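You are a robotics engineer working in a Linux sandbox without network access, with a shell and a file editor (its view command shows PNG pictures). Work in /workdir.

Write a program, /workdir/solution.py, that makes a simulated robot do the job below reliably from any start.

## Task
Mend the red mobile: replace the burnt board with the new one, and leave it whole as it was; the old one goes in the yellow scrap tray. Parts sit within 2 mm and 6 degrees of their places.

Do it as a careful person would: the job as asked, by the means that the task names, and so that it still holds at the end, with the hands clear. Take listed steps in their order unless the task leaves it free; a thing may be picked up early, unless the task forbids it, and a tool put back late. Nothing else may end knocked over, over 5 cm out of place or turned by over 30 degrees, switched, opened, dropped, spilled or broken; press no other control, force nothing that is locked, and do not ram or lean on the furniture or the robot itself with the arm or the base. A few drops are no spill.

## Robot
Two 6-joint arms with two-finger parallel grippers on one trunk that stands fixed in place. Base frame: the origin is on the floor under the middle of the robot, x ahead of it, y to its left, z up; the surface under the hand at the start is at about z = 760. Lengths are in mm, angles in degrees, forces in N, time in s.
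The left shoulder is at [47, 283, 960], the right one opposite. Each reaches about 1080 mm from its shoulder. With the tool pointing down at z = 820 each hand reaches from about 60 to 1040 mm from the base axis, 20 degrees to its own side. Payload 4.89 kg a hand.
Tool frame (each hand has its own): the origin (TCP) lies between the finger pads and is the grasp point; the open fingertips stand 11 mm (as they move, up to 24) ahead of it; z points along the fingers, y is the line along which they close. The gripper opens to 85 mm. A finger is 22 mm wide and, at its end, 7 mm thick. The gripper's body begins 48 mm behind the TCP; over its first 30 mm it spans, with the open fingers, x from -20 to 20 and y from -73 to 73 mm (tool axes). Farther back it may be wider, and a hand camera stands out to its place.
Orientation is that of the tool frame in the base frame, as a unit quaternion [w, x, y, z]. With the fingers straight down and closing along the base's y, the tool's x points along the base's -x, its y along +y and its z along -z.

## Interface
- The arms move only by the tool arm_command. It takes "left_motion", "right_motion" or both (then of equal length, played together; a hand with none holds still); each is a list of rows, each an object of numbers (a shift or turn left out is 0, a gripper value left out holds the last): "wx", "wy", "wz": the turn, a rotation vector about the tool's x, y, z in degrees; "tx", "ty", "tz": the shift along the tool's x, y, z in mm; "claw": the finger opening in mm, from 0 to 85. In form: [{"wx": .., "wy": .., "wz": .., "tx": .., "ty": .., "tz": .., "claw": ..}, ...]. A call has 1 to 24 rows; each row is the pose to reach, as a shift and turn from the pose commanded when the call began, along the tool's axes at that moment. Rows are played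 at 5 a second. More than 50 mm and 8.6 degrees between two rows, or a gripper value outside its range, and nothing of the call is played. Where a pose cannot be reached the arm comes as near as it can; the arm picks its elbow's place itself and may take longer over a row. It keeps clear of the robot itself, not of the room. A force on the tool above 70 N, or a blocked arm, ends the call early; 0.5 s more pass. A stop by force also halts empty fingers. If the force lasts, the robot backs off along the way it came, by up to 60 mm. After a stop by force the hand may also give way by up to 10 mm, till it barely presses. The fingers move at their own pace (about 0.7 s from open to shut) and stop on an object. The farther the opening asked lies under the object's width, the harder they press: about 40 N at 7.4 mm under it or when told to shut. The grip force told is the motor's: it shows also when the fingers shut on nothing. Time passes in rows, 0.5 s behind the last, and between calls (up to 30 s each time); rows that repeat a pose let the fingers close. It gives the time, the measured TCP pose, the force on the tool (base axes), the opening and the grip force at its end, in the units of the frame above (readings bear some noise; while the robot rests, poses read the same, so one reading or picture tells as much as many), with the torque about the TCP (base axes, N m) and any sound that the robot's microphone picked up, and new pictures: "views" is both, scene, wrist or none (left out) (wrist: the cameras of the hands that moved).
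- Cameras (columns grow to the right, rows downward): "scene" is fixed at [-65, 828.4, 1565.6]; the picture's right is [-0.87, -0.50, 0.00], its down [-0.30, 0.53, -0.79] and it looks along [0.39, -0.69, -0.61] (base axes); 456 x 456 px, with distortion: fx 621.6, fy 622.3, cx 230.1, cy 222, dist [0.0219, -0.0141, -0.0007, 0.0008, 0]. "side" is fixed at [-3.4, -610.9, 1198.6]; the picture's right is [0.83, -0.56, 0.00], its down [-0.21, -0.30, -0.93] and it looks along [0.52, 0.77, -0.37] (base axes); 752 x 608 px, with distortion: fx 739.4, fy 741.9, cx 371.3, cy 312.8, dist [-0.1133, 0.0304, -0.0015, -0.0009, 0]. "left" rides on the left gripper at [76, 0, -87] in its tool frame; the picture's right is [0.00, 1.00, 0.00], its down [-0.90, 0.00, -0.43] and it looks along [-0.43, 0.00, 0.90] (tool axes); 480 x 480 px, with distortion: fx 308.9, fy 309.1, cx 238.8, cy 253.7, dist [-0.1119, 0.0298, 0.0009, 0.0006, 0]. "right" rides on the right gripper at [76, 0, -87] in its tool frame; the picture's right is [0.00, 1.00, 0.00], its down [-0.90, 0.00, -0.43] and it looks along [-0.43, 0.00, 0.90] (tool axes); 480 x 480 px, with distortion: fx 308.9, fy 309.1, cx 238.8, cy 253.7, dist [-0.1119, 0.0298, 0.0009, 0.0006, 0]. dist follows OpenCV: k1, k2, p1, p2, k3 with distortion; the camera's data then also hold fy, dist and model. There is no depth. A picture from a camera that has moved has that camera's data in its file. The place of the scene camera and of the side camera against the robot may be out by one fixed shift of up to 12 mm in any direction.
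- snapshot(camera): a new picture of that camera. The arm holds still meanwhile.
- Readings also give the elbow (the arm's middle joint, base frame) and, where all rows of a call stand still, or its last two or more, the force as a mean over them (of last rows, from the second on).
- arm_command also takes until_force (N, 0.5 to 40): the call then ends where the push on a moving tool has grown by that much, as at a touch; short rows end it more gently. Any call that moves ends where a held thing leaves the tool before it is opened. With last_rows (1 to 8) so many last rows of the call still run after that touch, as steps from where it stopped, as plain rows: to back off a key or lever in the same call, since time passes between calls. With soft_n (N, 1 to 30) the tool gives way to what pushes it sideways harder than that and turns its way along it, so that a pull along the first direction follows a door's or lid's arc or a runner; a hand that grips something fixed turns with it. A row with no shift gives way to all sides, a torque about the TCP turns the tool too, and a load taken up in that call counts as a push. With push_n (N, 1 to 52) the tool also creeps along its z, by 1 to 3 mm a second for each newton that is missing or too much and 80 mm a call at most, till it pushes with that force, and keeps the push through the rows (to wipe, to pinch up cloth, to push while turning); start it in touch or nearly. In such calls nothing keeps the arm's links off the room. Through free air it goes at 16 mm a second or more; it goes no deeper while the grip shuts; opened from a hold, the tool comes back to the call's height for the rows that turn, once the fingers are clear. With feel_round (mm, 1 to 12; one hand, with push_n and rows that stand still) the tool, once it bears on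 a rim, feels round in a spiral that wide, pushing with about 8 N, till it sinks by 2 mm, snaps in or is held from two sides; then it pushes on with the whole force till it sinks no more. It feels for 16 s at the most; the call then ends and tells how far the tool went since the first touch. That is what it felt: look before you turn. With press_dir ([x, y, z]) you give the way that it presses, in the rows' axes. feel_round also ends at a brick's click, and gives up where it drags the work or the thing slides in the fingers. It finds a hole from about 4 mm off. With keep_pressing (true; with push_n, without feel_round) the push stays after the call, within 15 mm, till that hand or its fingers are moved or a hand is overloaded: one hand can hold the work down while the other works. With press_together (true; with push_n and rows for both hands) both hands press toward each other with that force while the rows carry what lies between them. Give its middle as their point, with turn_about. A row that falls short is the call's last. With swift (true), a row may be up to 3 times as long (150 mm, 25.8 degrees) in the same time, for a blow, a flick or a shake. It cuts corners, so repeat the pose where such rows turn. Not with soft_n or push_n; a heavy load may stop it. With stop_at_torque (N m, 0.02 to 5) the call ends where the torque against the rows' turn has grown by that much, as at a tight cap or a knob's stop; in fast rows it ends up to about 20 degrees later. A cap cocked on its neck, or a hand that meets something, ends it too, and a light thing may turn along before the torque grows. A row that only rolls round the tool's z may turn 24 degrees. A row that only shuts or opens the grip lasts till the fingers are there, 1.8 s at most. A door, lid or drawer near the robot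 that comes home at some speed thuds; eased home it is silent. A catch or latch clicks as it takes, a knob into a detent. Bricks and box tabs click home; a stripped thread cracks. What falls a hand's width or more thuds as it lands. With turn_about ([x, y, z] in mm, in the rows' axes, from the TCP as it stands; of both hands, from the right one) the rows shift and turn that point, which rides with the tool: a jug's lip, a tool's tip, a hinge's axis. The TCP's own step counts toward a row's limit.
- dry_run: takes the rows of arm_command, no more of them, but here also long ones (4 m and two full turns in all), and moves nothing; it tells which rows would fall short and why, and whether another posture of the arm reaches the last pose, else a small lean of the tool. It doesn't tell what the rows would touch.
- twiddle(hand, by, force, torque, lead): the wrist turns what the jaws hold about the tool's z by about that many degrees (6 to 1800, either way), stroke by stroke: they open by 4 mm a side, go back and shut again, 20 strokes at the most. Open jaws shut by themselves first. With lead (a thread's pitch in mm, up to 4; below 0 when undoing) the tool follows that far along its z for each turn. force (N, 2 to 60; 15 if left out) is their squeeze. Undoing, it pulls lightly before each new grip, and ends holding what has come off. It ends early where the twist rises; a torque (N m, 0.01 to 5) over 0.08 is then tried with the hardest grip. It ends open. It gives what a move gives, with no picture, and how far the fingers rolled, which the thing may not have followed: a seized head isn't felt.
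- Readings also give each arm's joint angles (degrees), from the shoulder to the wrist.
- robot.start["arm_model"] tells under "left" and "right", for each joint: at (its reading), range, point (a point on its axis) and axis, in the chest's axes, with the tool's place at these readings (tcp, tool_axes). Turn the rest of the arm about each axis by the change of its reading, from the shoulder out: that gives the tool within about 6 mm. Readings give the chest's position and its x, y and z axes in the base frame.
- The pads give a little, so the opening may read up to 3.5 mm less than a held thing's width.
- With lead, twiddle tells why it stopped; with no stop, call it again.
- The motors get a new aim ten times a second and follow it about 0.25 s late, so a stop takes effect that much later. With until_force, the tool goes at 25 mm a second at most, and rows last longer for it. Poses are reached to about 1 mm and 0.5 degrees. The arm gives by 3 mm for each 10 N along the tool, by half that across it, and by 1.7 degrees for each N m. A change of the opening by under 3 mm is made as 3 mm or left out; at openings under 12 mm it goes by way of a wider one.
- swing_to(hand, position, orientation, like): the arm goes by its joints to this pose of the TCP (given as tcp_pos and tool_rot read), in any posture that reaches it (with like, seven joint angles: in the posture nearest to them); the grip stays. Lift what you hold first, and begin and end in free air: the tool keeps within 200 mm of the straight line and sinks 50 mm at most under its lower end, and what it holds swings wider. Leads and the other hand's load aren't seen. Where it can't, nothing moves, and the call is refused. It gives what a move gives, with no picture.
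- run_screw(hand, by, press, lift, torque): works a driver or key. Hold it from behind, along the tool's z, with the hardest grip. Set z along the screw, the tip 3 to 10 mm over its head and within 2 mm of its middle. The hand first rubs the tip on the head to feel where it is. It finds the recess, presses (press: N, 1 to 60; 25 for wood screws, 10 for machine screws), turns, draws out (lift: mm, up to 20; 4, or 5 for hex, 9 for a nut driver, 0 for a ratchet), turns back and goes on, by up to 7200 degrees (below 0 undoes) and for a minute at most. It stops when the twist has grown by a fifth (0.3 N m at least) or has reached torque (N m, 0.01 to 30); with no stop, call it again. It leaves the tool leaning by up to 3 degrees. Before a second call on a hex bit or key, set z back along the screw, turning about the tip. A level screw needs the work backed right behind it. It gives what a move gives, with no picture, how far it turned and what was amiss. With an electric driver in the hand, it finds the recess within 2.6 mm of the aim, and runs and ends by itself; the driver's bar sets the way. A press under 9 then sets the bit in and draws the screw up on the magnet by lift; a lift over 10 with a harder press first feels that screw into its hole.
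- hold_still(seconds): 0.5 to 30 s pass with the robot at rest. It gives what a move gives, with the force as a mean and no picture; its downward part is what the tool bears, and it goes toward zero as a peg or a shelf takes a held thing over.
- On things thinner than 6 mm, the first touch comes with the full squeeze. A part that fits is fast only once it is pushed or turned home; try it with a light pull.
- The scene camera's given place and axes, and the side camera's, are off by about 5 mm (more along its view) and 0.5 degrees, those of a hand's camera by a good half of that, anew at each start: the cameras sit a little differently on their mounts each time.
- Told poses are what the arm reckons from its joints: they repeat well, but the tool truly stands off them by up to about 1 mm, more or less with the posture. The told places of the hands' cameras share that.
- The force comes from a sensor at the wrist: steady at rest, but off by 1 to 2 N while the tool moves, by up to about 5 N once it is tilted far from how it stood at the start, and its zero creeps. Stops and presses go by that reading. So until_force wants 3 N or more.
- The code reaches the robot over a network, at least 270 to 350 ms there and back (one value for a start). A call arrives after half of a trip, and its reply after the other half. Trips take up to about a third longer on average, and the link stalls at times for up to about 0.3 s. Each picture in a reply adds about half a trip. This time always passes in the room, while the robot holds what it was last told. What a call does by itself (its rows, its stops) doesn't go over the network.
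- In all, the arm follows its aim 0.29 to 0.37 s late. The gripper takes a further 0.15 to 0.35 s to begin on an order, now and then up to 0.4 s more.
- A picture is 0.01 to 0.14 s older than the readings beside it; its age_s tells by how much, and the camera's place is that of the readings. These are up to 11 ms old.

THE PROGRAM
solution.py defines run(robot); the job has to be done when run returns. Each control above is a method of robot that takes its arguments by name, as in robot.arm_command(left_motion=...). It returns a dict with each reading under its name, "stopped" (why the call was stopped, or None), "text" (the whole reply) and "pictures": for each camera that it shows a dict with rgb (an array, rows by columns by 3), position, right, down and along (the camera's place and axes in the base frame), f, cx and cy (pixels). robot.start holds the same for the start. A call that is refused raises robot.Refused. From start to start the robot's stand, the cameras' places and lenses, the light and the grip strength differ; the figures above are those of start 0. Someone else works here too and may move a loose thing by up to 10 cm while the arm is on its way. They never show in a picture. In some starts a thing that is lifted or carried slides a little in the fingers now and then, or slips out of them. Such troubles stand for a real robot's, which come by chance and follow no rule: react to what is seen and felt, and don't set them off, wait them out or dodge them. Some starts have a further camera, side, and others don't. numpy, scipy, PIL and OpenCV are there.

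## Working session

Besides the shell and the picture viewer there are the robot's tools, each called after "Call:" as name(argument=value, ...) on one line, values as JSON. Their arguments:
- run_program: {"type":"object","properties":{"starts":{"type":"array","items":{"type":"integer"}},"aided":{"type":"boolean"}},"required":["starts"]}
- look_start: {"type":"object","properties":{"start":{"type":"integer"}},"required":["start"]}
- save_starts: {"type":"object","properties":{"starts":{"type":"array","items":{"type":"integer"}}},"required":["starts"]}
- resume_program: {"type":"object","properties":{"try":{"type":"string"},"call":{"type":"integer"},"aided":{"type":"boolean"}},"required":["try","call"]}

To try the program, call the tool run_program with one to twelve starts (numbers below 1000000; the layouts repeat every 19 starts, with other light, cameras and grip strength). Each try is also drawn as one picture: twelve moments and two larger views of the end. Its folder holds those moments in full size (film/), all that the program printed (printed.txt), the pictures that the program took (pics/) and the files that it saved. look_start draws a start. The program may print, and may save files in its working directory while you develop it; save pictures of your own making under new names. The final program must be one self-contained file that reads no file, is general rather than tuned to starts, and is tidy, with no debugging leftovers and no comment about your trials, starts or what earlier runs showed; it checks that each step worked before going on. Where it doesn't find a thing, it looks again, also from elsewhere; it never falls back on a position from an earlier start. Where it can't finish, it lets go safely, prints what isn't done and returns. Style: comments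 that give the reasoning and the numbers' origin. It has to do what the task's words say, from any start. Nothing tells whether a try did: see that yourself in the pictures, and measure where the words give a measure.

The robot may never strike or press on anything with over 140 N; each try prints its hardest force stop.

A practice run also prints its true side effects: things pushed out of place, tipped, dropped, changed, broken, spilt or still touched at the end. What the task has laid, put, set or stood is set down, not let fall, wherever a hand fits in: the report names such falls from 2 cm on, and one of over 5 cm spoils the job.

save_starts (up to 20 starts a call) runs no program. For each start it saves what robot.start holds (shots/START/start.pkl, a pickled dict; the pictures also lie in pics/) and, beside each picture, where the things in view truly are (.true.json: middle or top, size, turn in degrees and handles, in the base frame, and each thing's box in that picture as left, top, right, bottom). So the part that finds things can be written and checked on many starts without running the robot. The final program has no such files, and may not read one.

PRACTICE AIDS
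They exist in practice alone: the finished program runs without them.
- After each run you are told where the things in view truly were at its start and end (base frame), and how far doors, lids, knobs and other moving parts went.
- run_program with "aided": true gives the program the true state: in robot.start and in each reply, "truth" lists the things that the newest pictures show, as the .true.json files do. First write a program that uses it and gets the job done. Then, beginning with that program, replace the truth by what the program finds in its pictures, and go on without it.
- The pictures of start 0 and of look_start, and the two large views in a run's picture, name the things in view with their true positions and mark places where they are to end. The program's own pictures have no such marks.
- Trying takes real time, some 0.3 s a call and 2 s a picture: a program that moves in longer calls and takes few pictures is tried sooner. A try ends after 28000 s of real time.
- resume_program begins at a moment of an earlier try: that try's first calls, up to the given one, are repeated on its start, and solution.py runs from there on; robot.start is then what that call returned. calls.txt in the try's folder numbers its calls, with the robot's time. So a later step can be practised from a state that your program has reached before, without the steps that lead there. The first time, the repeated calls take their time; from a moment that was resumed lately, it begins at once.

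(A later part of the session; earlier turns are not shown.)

View /workdir/runs/024_start101/film.png

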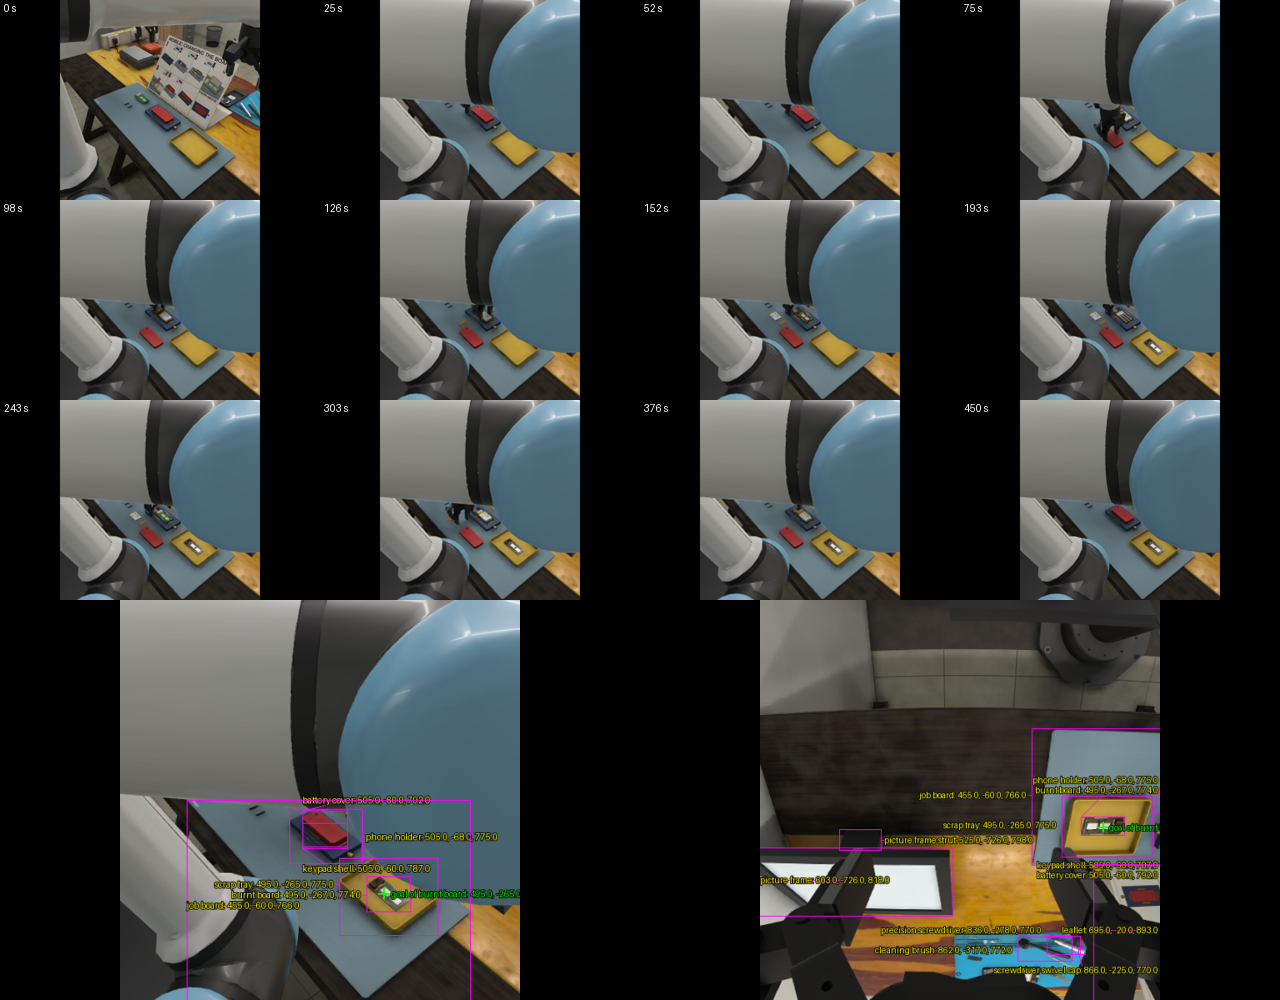

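```bash
cd /workdir; ls; ls dev; cat dev/build.sh; cat dev/p1.py
```

```text
__pycache__
dev
m_scene.png
pics
runs
shots
solution.py
start0
z.png
z2.png
ba.py
ba_12.pkl
ba_2,3.pkl
ba_6.pkl
build.sh
col.py
core.py
e1.py
e10.py
e11.py
e2.py
e3.py
e4.py
e5.py
e6.py
e7.py
e8.py
e9.py
lib0.py
lib1.py
mont.py
off.py
p1.py
p2.py
p3.py
show.py
showba.py
summ.py
t1.py
t2.py
t3.py
t4.py
t5.py
t6.py
trace.py
vis0.py
vis1.py
cd /workdir/dev
cat p1.py p2.py p3.py > core.py
if [ "$1" = final ]; then cp core.py ../solution.py; else cat core.py trace.py > ../solution.py; fi
python3 -m py_compile ../solution.py; python3 -m pyflakes core.py 2>/dev/null; wc -l core.py
"""Replace the burnt board of the red mobile with the new one.

The left hand does all the work and sees by its own camera.  Cover, aerial clip and battery
come off and are laid on the mat, the burnt board goes into the scrap tray, and the new board,
battery, clip and cover go in.  Things are found by their colours and then measured by fitting
their edges.  The pockets are tighter than the arm is exact, so the last millimetre is felt.

Lengths are in mm, angles in degrees, forces in N; a pose is a 4 x 4 matrix.
"""
import math
from dataclasses import dataclass, replace

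import cv2
import numpy as np
from numpy.linalg import inv, norm
from scipy.optimize import least_squares
from scipy.spatial.transform import Rotation


# ---------------------------------------------------------------------------------- geometry

def pose(place=(0, 0, 0), axes=np.eye(3)):
    T = np.eye(4)
    T[:3, :3], T[:3, 3] = axes, place
    return T


def shift(x=0, y=0, z=0):
    return pose((x, y, z))


def turn(x=0, y=0, z=0):
    return pose(axes=Rotation.from_rotvec([x, y, z], degrees=True).as_matrix())


def step(six):
    """The pose for a shift and a rotation vector; steps() is its inverse."""
    return shift(*six[:3]) @ turn(*six[3:])


def steps(T):
    return np.r_[T[:3, 3], Rotation.from_matrix(T[:3, :3]).as_rotvec(degrees=True)]


def apply(T, points):
    return np.asarray(points, float) @ T[:3, :3].T + T[:3, 3]


def flat(x, y, z, yaw):
    return shift(x, y, z) @ turn(z=yaw)


def yaw_of(T):
    return math.degrees(math.atan2(-T[0, 1], T[1, 1]))


def tilt_of(T):
    return math.degrees(math.acos(np.clip(T[2, 2], -1, 1)))


def pierces(eye, points, T, low, high):
    """Whether the line of sight to each point runs through the box low..high of frame T."""
    eye = apply(inv(T), eye)
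    rays = apply(inv(T), points) - eye + 1e-9
    a, b = (low - eye) / rays, (high - eye) / rays
    enter, leave = np.minimum(a, b).max(-1), np.maximum(a, b).min(-1)
    return (enter < leave) & (enter < 1) & (leave > 0)


def finger_reach(opening):
    """How far the fingertips stand ahead of the TCP: the fingers swing forward as they close.
    The values are heights at which the tips touch a flat surface."""
    return np.interp(opening, [14, 25, 38, 47, 60, 85], [24.2, 24.0, 22.8, 21.4, 18.9, 10.8])


# ------------------------------------------------------------------------------- the things
# Each thing has its frame in the middle of its underside, z up, y toward the loudspeaker end
# of the mobile.  The sizes are the things' own, measured by triangulation with the hand camera.

# Colours as the camera shows them once it is balanced on the mat.
MAT_RGB = (110, 130, 138)
PALETTE = [("mat", MAT_RGB), ("mat", (78, 92, 98)), ("blue", (66, 78, 105)),
           ("red", (173, 60, 60)), ("orange", (205, 127, 55)), ("orange", (150, 88, 42)),
           ("yellow", (210, 167, 50)), ("yellow", (158, 124, 38)),
           ("white", (213, 209, 200)), ("white", (160, 154, 145)),
           ("green", (54, 107, 66)), ("green", (105, 160, 118)),
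           ("dark", (56, 54, 54)), ("dark", (87, 78, 57)), ("dark", (70, 50, 40))]

# Mixes of red, green and blue that are higher inside an edge than outside it.
LIGHT, WARM, RED, GOLD = (0.33, 0.34, 0.33), (0.5, 0.5, -1), (1, -1, 0), (0, 1, 0)
DARK, COOL, UNRED = (-0.33, -0.34, -0.33), (-0.5, -1, 1), (-1, 1, 0)


def edge_table(xy, normals, z, mix, wall):
    """One row for each edge point: place (3), outward normal (3), mix (3), height of the
    wall under the edge."""
    ones = np.ones((len(xy), 1))
    return np.c_[xy, z * ones, normals, 0 * ones, mix * ones, wall * ones]


def rectangle(x0, x1, y0, y1, z, mix, wall=0, corner=1, gap=2.5, sides=(0, 1, 2, 3)):
    """Edge points on the sides (-x, +x, -y, +y) of a level rectangle."""
    def spaced(a, b):
        return np.linspace(a + corner, b - corner, max(2, round((b - a - 2 * corner) / gap)))
    lines = [([(x0, y) for y in spaced(y0, y1)], (-1, 0)), ([(x1, y) for y in spaced(y0, y1)], (1, 0)),
             ([(x, y0) for x in spaced(x0, x1)], (0, -1)), ([(x, y1) for x in spaced(x0, x1)], (0, 1))]
    return np.vstack([edge_table(xy, [normal] * len(xy), z, mix, wall)
                      for xy, normal in (lines[side] for side in sides)])


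def arc(x, y, radius, z, mix, wall=0, start=0, sweep=360, count=16):
    angles = np.radians(start + sweep * (np.arange(count) + 0.5) / count)
    normals = np.c_[np.cos(angles), np.sin(angles)]
    return edge_table((x, y) + radius * normals, normals, z, mix, wall)


def moved(edges, y, z):
    return edges + np.r_[0, y, z, np.zeros(7)]


@dataclass(frozen=True, eq=False)
class Thing:
    name: str
    size: tuple             # half width, half length, height
    patches: list           # seen from above, painted in order: x0, x1, y0, y1, colour, weight
    edges: np.ndarray = None
    seat: tuple = None      # y and z of its place in the holder's frame
    grip: tuple = None      # y of the grip, width there, fingertips' height over the underside
    snap_push: float = 0    # the most that a snap fit is pressed with; 0 if it lies loose
    marks: np.ndarray = None  # edges to go by in the hand, if the pads shade its outline

    def box(self, T, margin=1.0):
        x, y, z = self.size
        return T, np.array([-x - margin, -y - margin, 0]), np.array([x + margin, y + margin, z])


# The grips are as deep as the rims round each pocket allow, since the last 2.5 mm of a
# fingertip are rounded and don't hold.  A board is taken by the block that stands on it:
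# its own edges lie down in the shell.
SHIELD_EDGES = np.vstack([rectangle(-6.55, 6.55, -31, -10.9, 2.45, LIGHT),
                          rectangle(-6.55, 6.55, -6, 14.1, 2.45, LIGHT)])
SHIELD_PATCHES = [(-6.5, 6.5, -31, -11, "white", 0.17), (-6.5, 6.5, -6, 14, "white", 0.17)]

COVER = Thing(
    "cover", (23.25, 55.9, 11.4),
    [(-30, 30, -63, 63, "red", -0.5), (-23, 23, -56, 56, "red", 0.85), (8, 14, 40, 46, "dark", 0.15)],
    np.vstack([rectangle(-23.25, 23.25, -55.9, 55.9, 11.4, RED, 11, corner=9),
               arc(11.07, 43.14, 4.3, 11.4, UNRED)]
              + [arc(15.25 * sx, 47.9 * sy, 8, 11.4, RED, 11, start, 90, 4)
                 for sx, sy, start in ((1, 1, 0), (-1, 1, 90), (-1, -1, 180), (1, -1, 270))]),
    seat=(0, 20.2), grip=(0, 47, 2.6), snap_push=36)
CLIP = Thing(
    "aerial clip", (16.42, 6.7, 6.15),
    [(-22, 22, -13, 13, "orange", -0.6), (-16.5, 16.5, -7, 7, "orange", 1)],
    rectangle(-16.42, 16.42, -6.7, 7.1, 6.15, RED, gap=1.5),
    seat=(18, 23.8), grip=(2, 33, 1.5), snap_push=26,
    marks=np.vstack([rectangle(3.03 * i - 0.76, 3.03 * i + 0.76, -4.55, 4.55, 6.15, GOLD, corner=0.6, gap=3)
                     for i in range(-4, 5)]))
BATTERY = Thing(
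    "battery", (16.9, 26.42, 5.75),
    [(-23, 23, -32, 32, "white", -0.5), (-17, 17, -26.5, 22, "white", 0.7), (-17, 17, 22, 26.5, "yellow", 0.3)],
    np.vstack([rectangle(-16.9, 16.9, -26.42, 21.8, 5.75, LIGHT, 5.5, sides=(0, 1, 2)),
               rectangle(-16.9, 16.9, -26.42, 21.8, 5.75, (0, 0, 1), sides=(3,)),
               rectangle(-16.9, 16.9, 21.8, 26.42, 5.75, WARM, 5.5, sides=(0, 1, 3))]),
    seat=(-20, 22.05), grip=(0, 34, 2.0))
BURNT_BOARD = Thing(
    "burnt board", (19, 39, 7.6),
    [(-19, 19, -39, 39, "dark", 0.4), (-14, 14, 23, 37, "dark", 0.26)] + SHIELD_PATCHES,
    SHIELD_EDGES, seat=(-12, 20), grip=(30.5, 28, 2.8))
NEW_BOARD = Thing(
    "new board", (19, 39, 7.6),
    [(-25, 25, -45, 45, "green", -0.3), (-19, 19, -39, 39, "green", 0.45), (-14, 14, 23, 37, "white", 0.21)]
    + SHIELD_PATCHES,
    np.vstack([SHIELD_EDGES, rectangle(-13.83, 13.83, 22.95, 37.45, 7.6, LIGHT, 6)]),
    seat=(-12, 20), grip=(30.5, 28, 2.8))
TRAY = Thing(
    "scrap tray", (60, 75, 18), [(-69, 69, -84, 84, "yellow", -0.6), (-60, 60, -75, 75, "yellow", 1)])

# The blue holder with its brass jaws and clamp knob; the mobile's shell is fast in it.
HOLDER_EDGES = np.vstack([
    rectangle(-39.75, 39.75, -79.9, 79.9, 15.9, COOL, 16, gap=5),
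    rectangle(25.3, 29.9, -16.9, 16.9, 19, WARM, 3), rectangle(-29.9, -25.3, -16.9, 16.9, 19, WARM, 3),
    rectangle(-13.4, 13.4, 57.9, 62.5, 19, WARM, 3), rectangle(-13.4, 13.4, -62.5, -57.9, 19, WARM, 3)])
HOLDER_PATCHES = [(-47, 47, -87, 87, "blue", -0.3), (-40, 40, -80, 80, "blue", 0.6), (-30, 30, -63, 63, "blue", 0),
                  (-5, 5, -97, -86, "yellow", 0.1)]
PHONE = Thing(
    "mobile", (39.75, 79.9, 19),
    HOLDER_PATCHES + [(-13, 13, 58, 62.5, "yellow", 0.1), (-15, -1, 34, 48, "white", 0.2)],
    np.vstack([HOLDER_EDGES, arc(-8.06, 41.15, 7.53, 24.25, LIGHT, 1), arc(-8.06, 41.15, 5, 24.25, DARK)]))
CLOSED_PHONE = replace(
    PHONE, patches=HOLDER_PATCHES + [(-23, 23, -56, 56, "red", 0.3)],
    edges=np.vstack([HOLDER_EDGES, moved(COVER.edges, *COVER.seat)]))
SHELL_BOX = np.array([-24, -56.5, 16]), np.array([24, 56.5, 22])


# ----------------------------------------------------------------------------------- seeing

def linear(rgb):
    """Undo the camera's gamma: a blurred edge is symmetric only in linear light.  The scale
    keeps steps near mid grey the size that they have in the picture."""
    return (np.asarray(rgb, np.float32) / 128) ** 2.2 * (128 / 2.2)


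def hues(light):
    """Red share, green share and log brightness, each over its spread within one surface."""
    rgb = np.maximum(light, 0.05) ** (1 / 2.2)
    total = rgb.sum(-1)
    return np.stack([rgb[..., 0] / total / 0.02, rgb[..., 1] / total / 0.02, np.log(total) / 0.25], -1)


def colour_maps(light):
    """For each colour name, where the picture is nearest to that colour."""
    seen = hues(light)
    nearest = np.argmin([((seen - hues(linear(rgb))) ** 2).sum(-1) for _, rgb in PALETTE], 0)
    names = np.array([name for name, _ in PALETTE])[nearest]
    return {name: names == name for name, _ in PALETTE}


class View:
    """A picture of the hand camera, with the tool's pose and opening at that moment."""

    def __init__(self, picture, tool, opening, mount, gain):
        self.light = linear(picture["rgb"]) * np.float32(gain)
        u, _, vt = np.linalg.svd(np.array([picture["right"], picture["down"], picture["along"]]).T)
        self.told = pose(picture["position"], u @ vt)
        self.camera = self.told @ mount
        self.focal = np.array([picture["f"], picture["fy"]])
        self.centre = np.array([picture["cx"], picture["cy"]])
        self.dist = picture["dist"]
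        self.tool = tool
        # What the hand hides: the gripper's body, and on each side a fingertip and its links.
        half, tip = opening / 2, finger_reach(opening)
        self.screens = [(tool, np.array([-40, -80, -120]), np.array([28, 80, -46]))]
        for side in (tool, tool @ turn(z=180)):
            self.screens += [(side, np.array([-12, half + 0.6, tip - 40]), np.array([12, half + 9, tip + 0.8])),
                             (side, np.array([-21, half - 1, -70]), np.array([21, 80, tip - 33]))]

    def project(self, points, camera=None):
        local = apply(inv(self.camera if camera is None else camera), points)
        x, y = (np.clip(local[..., i] / np.maximum(local[..., 2], 1), -1.5, 1.5) for i in (0, 1))
        k1, k2, p1, p2, k3 = self.dist
        r2 = x * x + y * y
        scale = 1 + r2 * (k1 + r2 * (k2 + r2 * k3))
        return np.stack([x * scale + 2 * p1 * x * y + p2 * (r2 + 2 * x * x),
                         y * scale + 2 * p2 * x * y + p1 * (r2 + 2 * y * y)], -1) * self.focal + self.centre

    def shows(self, points, screens=()):
        pixels = self.project(points)
        shown = ((pixels > 4) & (pixels < np.array(self.light.shape[1::-1]) - 5)).all(-1)
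        for screen in [*self.screens, *screens]:
            shown &= ~pierces(self.camera[:3, 3], points, *screen)
        return shown

    def sample(self, pixels):
        grid = pixels.reshape(len(pixels), -1, 2).astype(np.float32)
        values = cv2.remap(self.light, grid, None, cv2.INTER_CUBIC, borderMode=cv2.BORDER_REPLICATE)
        return values.reshape(*pixels.shape[:-1], 3)


class Plan:
    """The level plane at height z as seen from straight above, sorted by colour."""
    CELL = 1.5

    def __init__(self, view, middle, reach, z):
        along = np.arange(-reach, reach, self.CELL)
        x, y = np.meshgrid(middle[0] + along, middle[1] + along)
        self.points = np.stack([x, y, np.full(x.shape, z)], -1)
        self.shown = view.shows(self.points)
        self.light = cv2.GaussianBlur(view.sample(view.project(self.points)), (3, 3), 0.6)
        self.colours = {name: where & self.shown for name, where in colour_maps(self.light).items()}

    def match(self, thing, allowed, usual_yaw):
        """The place (score, x, y, yaw) where the thing's patches fit best; a perfect match
        scores 1.  Of two directions that look alike, the one nearer the usual yaw wins."""
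        reach = math.ceil(max(math.hypot(x, y) for p in thing.patches for x in p[:2] for y in p[2:4]) / self.CELL)
        x, y = np.meshgrid(*[np.arange(-reach, reach + 1) * self.CELL] * 2)
        best, best_yaw = np.full(self.shown.shape, -1.0), np.zeros(self.shown.shape)
        for off in range(-180, 180, 6):
            c, s = math.cos(math.radians(usual_yaw + off)), math.sin(math.radians(usual_yaw + off))
            u, v = c * x + s * y, c * y - s * x
            painted = np.full(x.shape, -1)
            for i, (x0, x1, y0, y1, _, _) in enumerate(thing.patches):
                painted[(u >= x0) & (u < x1) & (v >= y0) & (v < y1)] = i
            kernels = {}
            for i, (*_, colour, weight) in enumerate(thing.patches):
                kernels[colour] = kernels.get(colour, 0) + (painted == i) * weight / (painted == i).sum()
            score = sum(cv2.filter2D(self.colours[colour].astype(np.float32), -1, kernel.astype(np.float32),
                                     borderType=cv2.BORDER_CONSTANT) for colour, kernel in kernels.items())
            score -= 0.04 * abs(off) / 180
            best_yaw[score > best] = usual_yaw + off
            best = np.maximum(best, score)
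        best[~allowed] = -1
        cell = np.unravel_index(best.argmax(), best.shape)
        return best[cell], *self.points[cell][:2], best_yaw[cell]


class Edges:
    """What a view shows across each edge point of a thing at pose T, up to span pixels off."""

    def __init__(self, view, edges, T, screens, span):
        points, outward, up = apply(T, edges[:, :3]), edges[:, 3:6] @ T[:3, :3].T, T[:3, 2]
        pixels = view.project(points)
        along = view.project(points + 0.1 * np.cross(up, outward)) - pixels
        along /= norm(along, axis=1, keepdims=True) + 1e-9
        across = along[:, ::-1] * (1, -1)
        across *= np.sign(((view.project(points + 0.1 * outward) - pixels) * across).sum(1))[:, None]
        # Where the wall under an edge faces the camera, the edge parts the lit top from that
        # wall; a wall under 3 pixels wide runs together with its edge and would bias it.
        wall = ((view.project(points - up * edges[:, 9:]) - pixels) * across).sum(1)
        mix = np.where(wall[:, None] > 2.5, LIGHT, edges[:, 6:9])
        use = view.shows(points, screens) & ((wall < 0.8) | (wall > 3))
        offsets = np.arange(-span - 1.5, span + 1.6, 0.5)
        strips = view.sample(pixels[:, None, None] + across[:, None, None] * offsets[:, None, None]
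                             + along[:, None, None] * np.array([[-1], [0], [1]])).mean(2)
        profile = cv2.GaussianBlur(np.einsum("nsc,nc->ns", strips, mix), (7, 1), 1.0)[use]
        self.view, self.local, self.pixels, self.across = view, edges[use, :3], pixels[use], across[use]
        self.slope, self.offsets = profile[:, :-2] - profile[:, 2:], offsets[1:-1]
        # The steepest fall, placed between the samples by a parabola.  Grain stays under 1.5.
        k = self.slope[:, 2:-2].argmax(1) + 2
        a, b, c = (self.slope[np.arange(len(k)), k + i] for i in (-1, 0, 1))
        self.found = (b >= a) & (b >= c) & (b > 1.5)
        self.offset = self.offsets[k] + 0.25 * (a - c) / np.minimum(a - 2 * b + c, -1e-6)

    def travel(self, T, camera=None):
        """How far each point lies across its edge if the thing is at T instead."""
        return ((self.view.project(apply(T, self.local), camera) - self.pixels) * self.across).sum(1)

    def misfit(self, T, camera=None):
        """Residuals for least squares; those well over 0.4 pixels count as strays."""
        miss = (self.travel(T, camera) - self.offset)[self.found] / 0.4
        return 0.4 * np.sign(miss) * np.sqrt(np.log1p(miss ** 2))

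    def support(self, T, changes):
        """For each small change of T, how much edge lies under the points."""
        rates = np.array([self.travel(T @ step(d)) for d in 0.1 * np.eye(6)]) / 0.1
        strength = self.slope.clip(0) / self.slope.max(1, keepdims=True).clip(3)
        cells = np.rint((changes @ rates - self.offsets[0]) * 2).astype(int).clip(0, len(self.offsets) - 1)
        return strength[np.arange(len(strength)), cells].sum(1)


def fit(edges, views, guess, spread, screens=()):
    """Fit a thing's edges to the views.  spread is how far off the guess may be along and about
    the thing's axes.  Gives the pose and the share of the edge points that lie on edges."""
    spread, random = np.array(spread, float), np.random.default_rng(0)

    def look(change, span):
        return [Edges(view, edges, guess @ step(change), screens, span) for view in views]

    # A random search, drawn ever tighter round the best so far, keeps clear of false edges.
    seen, change = look(np.zeros(6), 24), np.zeros(6)
    if sum(len(e.local) for e in seen) < 15:
        return guess, 0.0
    for scale in (1, 0.5, 0.25, 0.1):
        tries = np.vstack([change, change + random.normal(size=(1500, 6)) * spread * scale])
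        scores = sum(e.support(guess, tries) for e in seen) - 0.5 * ((tries / spread) ** 2).sum(1)
        change = tries[scores.argmax()]
    for span in (3, 2, 1.5):
        seen = look(change, span)
        change = least_squares(
            lambda d: np.concatenate([e.misfit(guess @ step(d)) for e in seen] + [d / spread * 0.5]),
            change, method="lm", xtol=1e-4, ftol=1e-4).x
    shares = [np.mean(e.found & (abs(e.offset) < 0.8)) for e in look(change, 2) if len(e.local) >= 15]
    return guess @ step(change), min(shares, default=0.0)
```

```bash
cd /workdir; cat dev/p2.py; cat dev/trace.py; cat dev/summ.py
```

```text
# ----------------------------------------------------------------------------------- moving

class Trouble(Exception):
    """A step didn't work out; it may work when it is begun anew."""


# The tool over a thing: fingers down, closing along the thing's x, camera on its +y side.
OVER = turn(z=-90) @ turn(y=180)
CAMERA_PLACE, CAMERA_AXIS = np.array([76, 0, -87]), np.array([-0.43, 0, 0.90])


def viewpoint(T, distance, lean=0):
    """The tool pose from which the camera looks at the origin of T."""
    return T @ OVER @ turn(y=-lean) @ shift(*-(CAMERA_PLACE + distance * CAMERA_AXIS))


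class Hand:
    """Moves one arm to poses in the base frame."""

    def __init__(self, robot, side):
        self.robot, self.side, self.reply = robot, side, robot.start
        # Rows count from the commanded pose, which isn't told: aim follows it, and is drawn
        # toward the readings by a running mean, as these scatter about it by some 0.3 mm.
        self.aim, self.readings = self.tool, 1
        self.sounds = []

    def read(self, name):
        return self.reply[f"{self.side}_{name}"]

    @property
    def tool(self):
        w, x, y, z = self.read("tool_rot")
        return pose(self.read("tcp_pos"), Rotation.from_quat([x, y, z, w]).as_matrix())

    def play(self, changes, opening=None, **options):
        """Play one call's rows.  Tells whether they ended at a touch."""
        rows = [dict(zip(("tx", "ty", "tz", "wx", "wy", "wz"), map(float, change))) for change in changes]
        if opening is not None:
            rows = [dict(row, claw=float(opening)) for row in rows]
        self.reply = self.robot.arm_command(**{f"{self.side}_motion": rows}, **options)
        self.sounds += [self.reply["heard"]] if "heard" in self.reply else []
        stop = self.reply["stopped"]
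        if stop or "push_n" in options:
            # The commanded pose is now the measured one, but for the arm's give of 0.3 mm a newton.
            self.aim, self.readings = self.tool @ shift(z=0.3 * options.get("push_n", 0)), 0
        else:
            self.aim, self.readings = self.aim @ step(changes[-1]), min(self.readings + 1, 4)
            self.aim = self.aim @ step(steps(inv(self.aim) @ self.tool) / self.readings)
        if stop and "as much as was asked" not in stop:
            raise Trouble(stop)
        if "out of reach" in self.reply["text"]:
            self.readings = 0
            raise Trouble("a pose is out of the arm's reach")
        return bool(stop)

    def move(self, target, pace=30, opening=None, **options):
        """Go straight to the target in rows of pace mm and 7 degrees at most, and come to rest."""
        while True:
            change = steps(inv(self.aim) @ target)
            count = max(1, math.ceil(max(norm(change[:3]) / pace, norm(change[3:]) / 7)))
            rows = [change * min(1, k / count) for k in range(1, min(count + 1, 24) + 1)]
            touched = self.play(rows, opening, **options)
            if touched or count < 24:
                return touched

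    def travel(self, target, height, pace=30, opening=None):
        """Go to the target, at least at the given height on the way across."""
        if self.aim[2, 3] < height - 1:
            self.move(shift(z=height - self.aim[2, 3]) @ self.aim, min(pace, 10))
        self.move(shift(z=max(0, height - target[2, 3])) @ target, pace, opening)
        if target[2, 3] < height:
            self.move(target, 10)

    def feel(self, target, pace=0.8):
        """Go toward the target until something is touched.  3 N is the least that the wrist
        tells from motion; at 0.8 mm a row the stop's delay adds about as much again."""
        return self.move(target, pace, until_force=3)

    def grip(self, opening):
        self.play([np.zeros(6)], opening)
        return self.read("opening")

    def press(self, force, rows=8):
        """Push along the fingers, giving way sideways so that the work can centre itself."""
        self.play(np.zeros((rows, 6)), push_n=force, soft_n=3)

    def wiggle(self):
        """Press lightly and circle out to 2.2 mm.  A part that rests on its pocket's rim drops
        in on the way; from then on the hand yields at 2 N, too little to shift the holder."""
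        k = np.arange(22)
        radius, angle = 0.6 + 1.6 * np.minimum(1, k / 14), k * 2 * math.pi / 7
        rows = np.zeros((24, 6))
        rows[:22, :2] = np.c_[radius * np.cos(angle), radius * np.sin(angle)]
        self.play(rows, push_n=4, soft_n=2)


# ==== development harness (not part of the final program)
import pickle, functools, time as _time, traceback
np.set_printoptions(suppress=True, precision=2, linewidth=200)
_S = dict(n=0, calls=0, known={}, depth=0, t=0, log=open('trace.txt', 'w'))
_TN = {'cover': 'battery cover', 'aerial clip': 'aerial clip', 'battery': 'small battery', 'burnt board': 'burnt board', 'new board': 'new board', 'scrap tray': 'scrap tray', 'mobile': 'keypad shell'}
def _say(*a):
    print('%3d %5.1f' % (_S['calls'], _S['t']), '  ' * _S['depth'], *a, file=_S['log'], flush=True)
def _fmt(a):
    if isinstance(a, Thing): return a.name
    if isinstance(a, np.ndarray) and a.shape == (4, 4): return '[%.1f %.1f %.1f y%.1f t%.1f]' % (*a[:3, 3], yaw_of(a), tilt_of(a))
    if isinstance(a, View): return 'v%d' % a.n
    if isinstance(a, (list, tuple)): return '(' + ' '.join(_fmt(x) for x in a) + ')'
    if isinstance(a, (float, np.floating)): return '%.2f' % a
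    return str(a)
def _wrap(cls, name, enter=True):
    f = getattr(cls, name)
    @functools.wraps(f)
    def g(self, *a, **k):
        if enter: _say('>', name, _fmt(a)); _S['depth'] += 1
        try:
            r = f(self, *a, **k)
        except Trouble as e:
            if enter: _S['depth'] -= 1
            if not getattr(e, 'told', 0): _say('TROUBLE', name, e); e.told = 1
            raise
        if enter: _S['depth'] -= 1
        if r is not None or not enter: _say('<', name, '' if enter else _fmt(a), '=', _fmt(r))
        return r
    setattr(cls, name, g)
for _n in dir(Repair):
    if _n in ('search', 'locate', 'free_place', 'calibrate', 'probe', 'pick', 'set_down', 'recover', 'lay_aside', 'scrap', 'put_in', 'snap', 'view_phone', 'drag', 'turn_over', 'nudge', 'tidy', 'free_up'): _wrap(Repair, _n)
    if _n in ('spot', 'measure', 'is_seated', 'crowded'): _wrap(Repair, _n, False)
_seated = Repair.is_seated
def _is_seated(self, part, T):
    if T is not None: _say('   seat miss', part.name, steps(inv(self.seat(part)) @ T))
    return _seated(self, part, T)
Repair.is_seated = _is_seated
_cal = Repair.calibrate
def _calibrate(self):
    _cal(self); _say('mount', steps(self.mount), 'level %.2f' % self.level, 'phone', _fmt(self.phone), 'gain', self.gain)
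Repair.calibrate = _calibrate
_fit = fit
def fit(edges, views, guess, spread, screens=()):
    T, share = _fit(edges, views, guess, spread, screens)
    _say('   fit n%d' % len(edges), _fmt(views), 'q %.2f' % share, steps(inv(guess) @ T), '->', _fmt(T))
    return T, share
_look = Repair.look
def _look2(self):
    v = _look(self); _S['n'] += 1; v.n = _S['n']
    pickle.dump(dict(pic=_S['pic'], tool=self.hand.tool, opening=self.hand.read('opening'), mount=self.mount, gain=self.gain, known=dict(_S['known']), level=self.level, phone=self.phone), open('v%03d.pkl' % v.n, 'wb'))
    return v
Repair.look = _look2
class _Robot:
    def __init__(s, r): s.r = r; s.start = r.start; s.Refused = r.Refused; s.note(r.start)
    def note(s, r):
        for t in r.get('truth') or []:
            if t['name'] in _TN.values() and 'centre' in t:
                o = _S['known'].get(t['name'])
                if o is None or any(o[k] != t[k] for k in ('centre', 'yaw', 'tilt')):
                    _say('      TRUTH', t['name'], t['centre'], t['yaw'] + 90, t['tilt'], t['foot_top_z'])
                _S['known'][t['name']] = t
    def snapshot(s, **k):
        r = s.r.snapshot(**k); _S['calls'] += 1; _S['pic'] = r['pictures'][k['camera']]; s.note(r); return r
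    def arm_command(s, **k):
        r = s.r.arm_command(**k); _S['calls'] += 1; _S['t'] = r['time_s']
        rows = k.get('left_motion')
        if rows and (len(k) > 1 or r['stopped'] or 'heard' in r or (len(rows) == 1)):
            _say('      .', {a: round(float(b), 1) for a, b in k.items() if a != 'left_motion'}, r['left_tcp_pos'], 'F', r['left_force'], 'op', r['left_opening'], 'g', r['left_gripper_force'], (r['stopped'] or '')[:70], r.get('heard', ''))
        return r
_run = run
def run(robot):
    try: _run(_Robot(robot))
    except Exception: print(traceback.format_exc()[-1200:])
    print('calls', _S['calls'], 'time', _S['t'], 'pics', _S['n'])
import sys,glob,re
for d in sorted(glob.glob('/workdir/runs/%s_start*'%sys.argv[1]),key=lambda s:int(s.split('start')[1])):
    t=open(d+'/trace.txt').read().splitlines(); p=open(d+'/printed.txt').read().strip().splitlines()
    q=[float(m.group(1)) for l in t for m in [re.search(r' q (\d\.\d\d)',l)] if m]
    g=[float(m.group(1)) for l in t for m in [re.search(r' g (\d+\.\d)',l)] if m]
    print(d.split('/')[-1],p[-2][:60],'|',p[-1],'| grip %.0f'%max(g),'| low q',sorted(q)[:4])
    for l in t:
        if 'TROUBLE' in l: print('     ',re.sub(r'  +',' ',l)[:150])
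```

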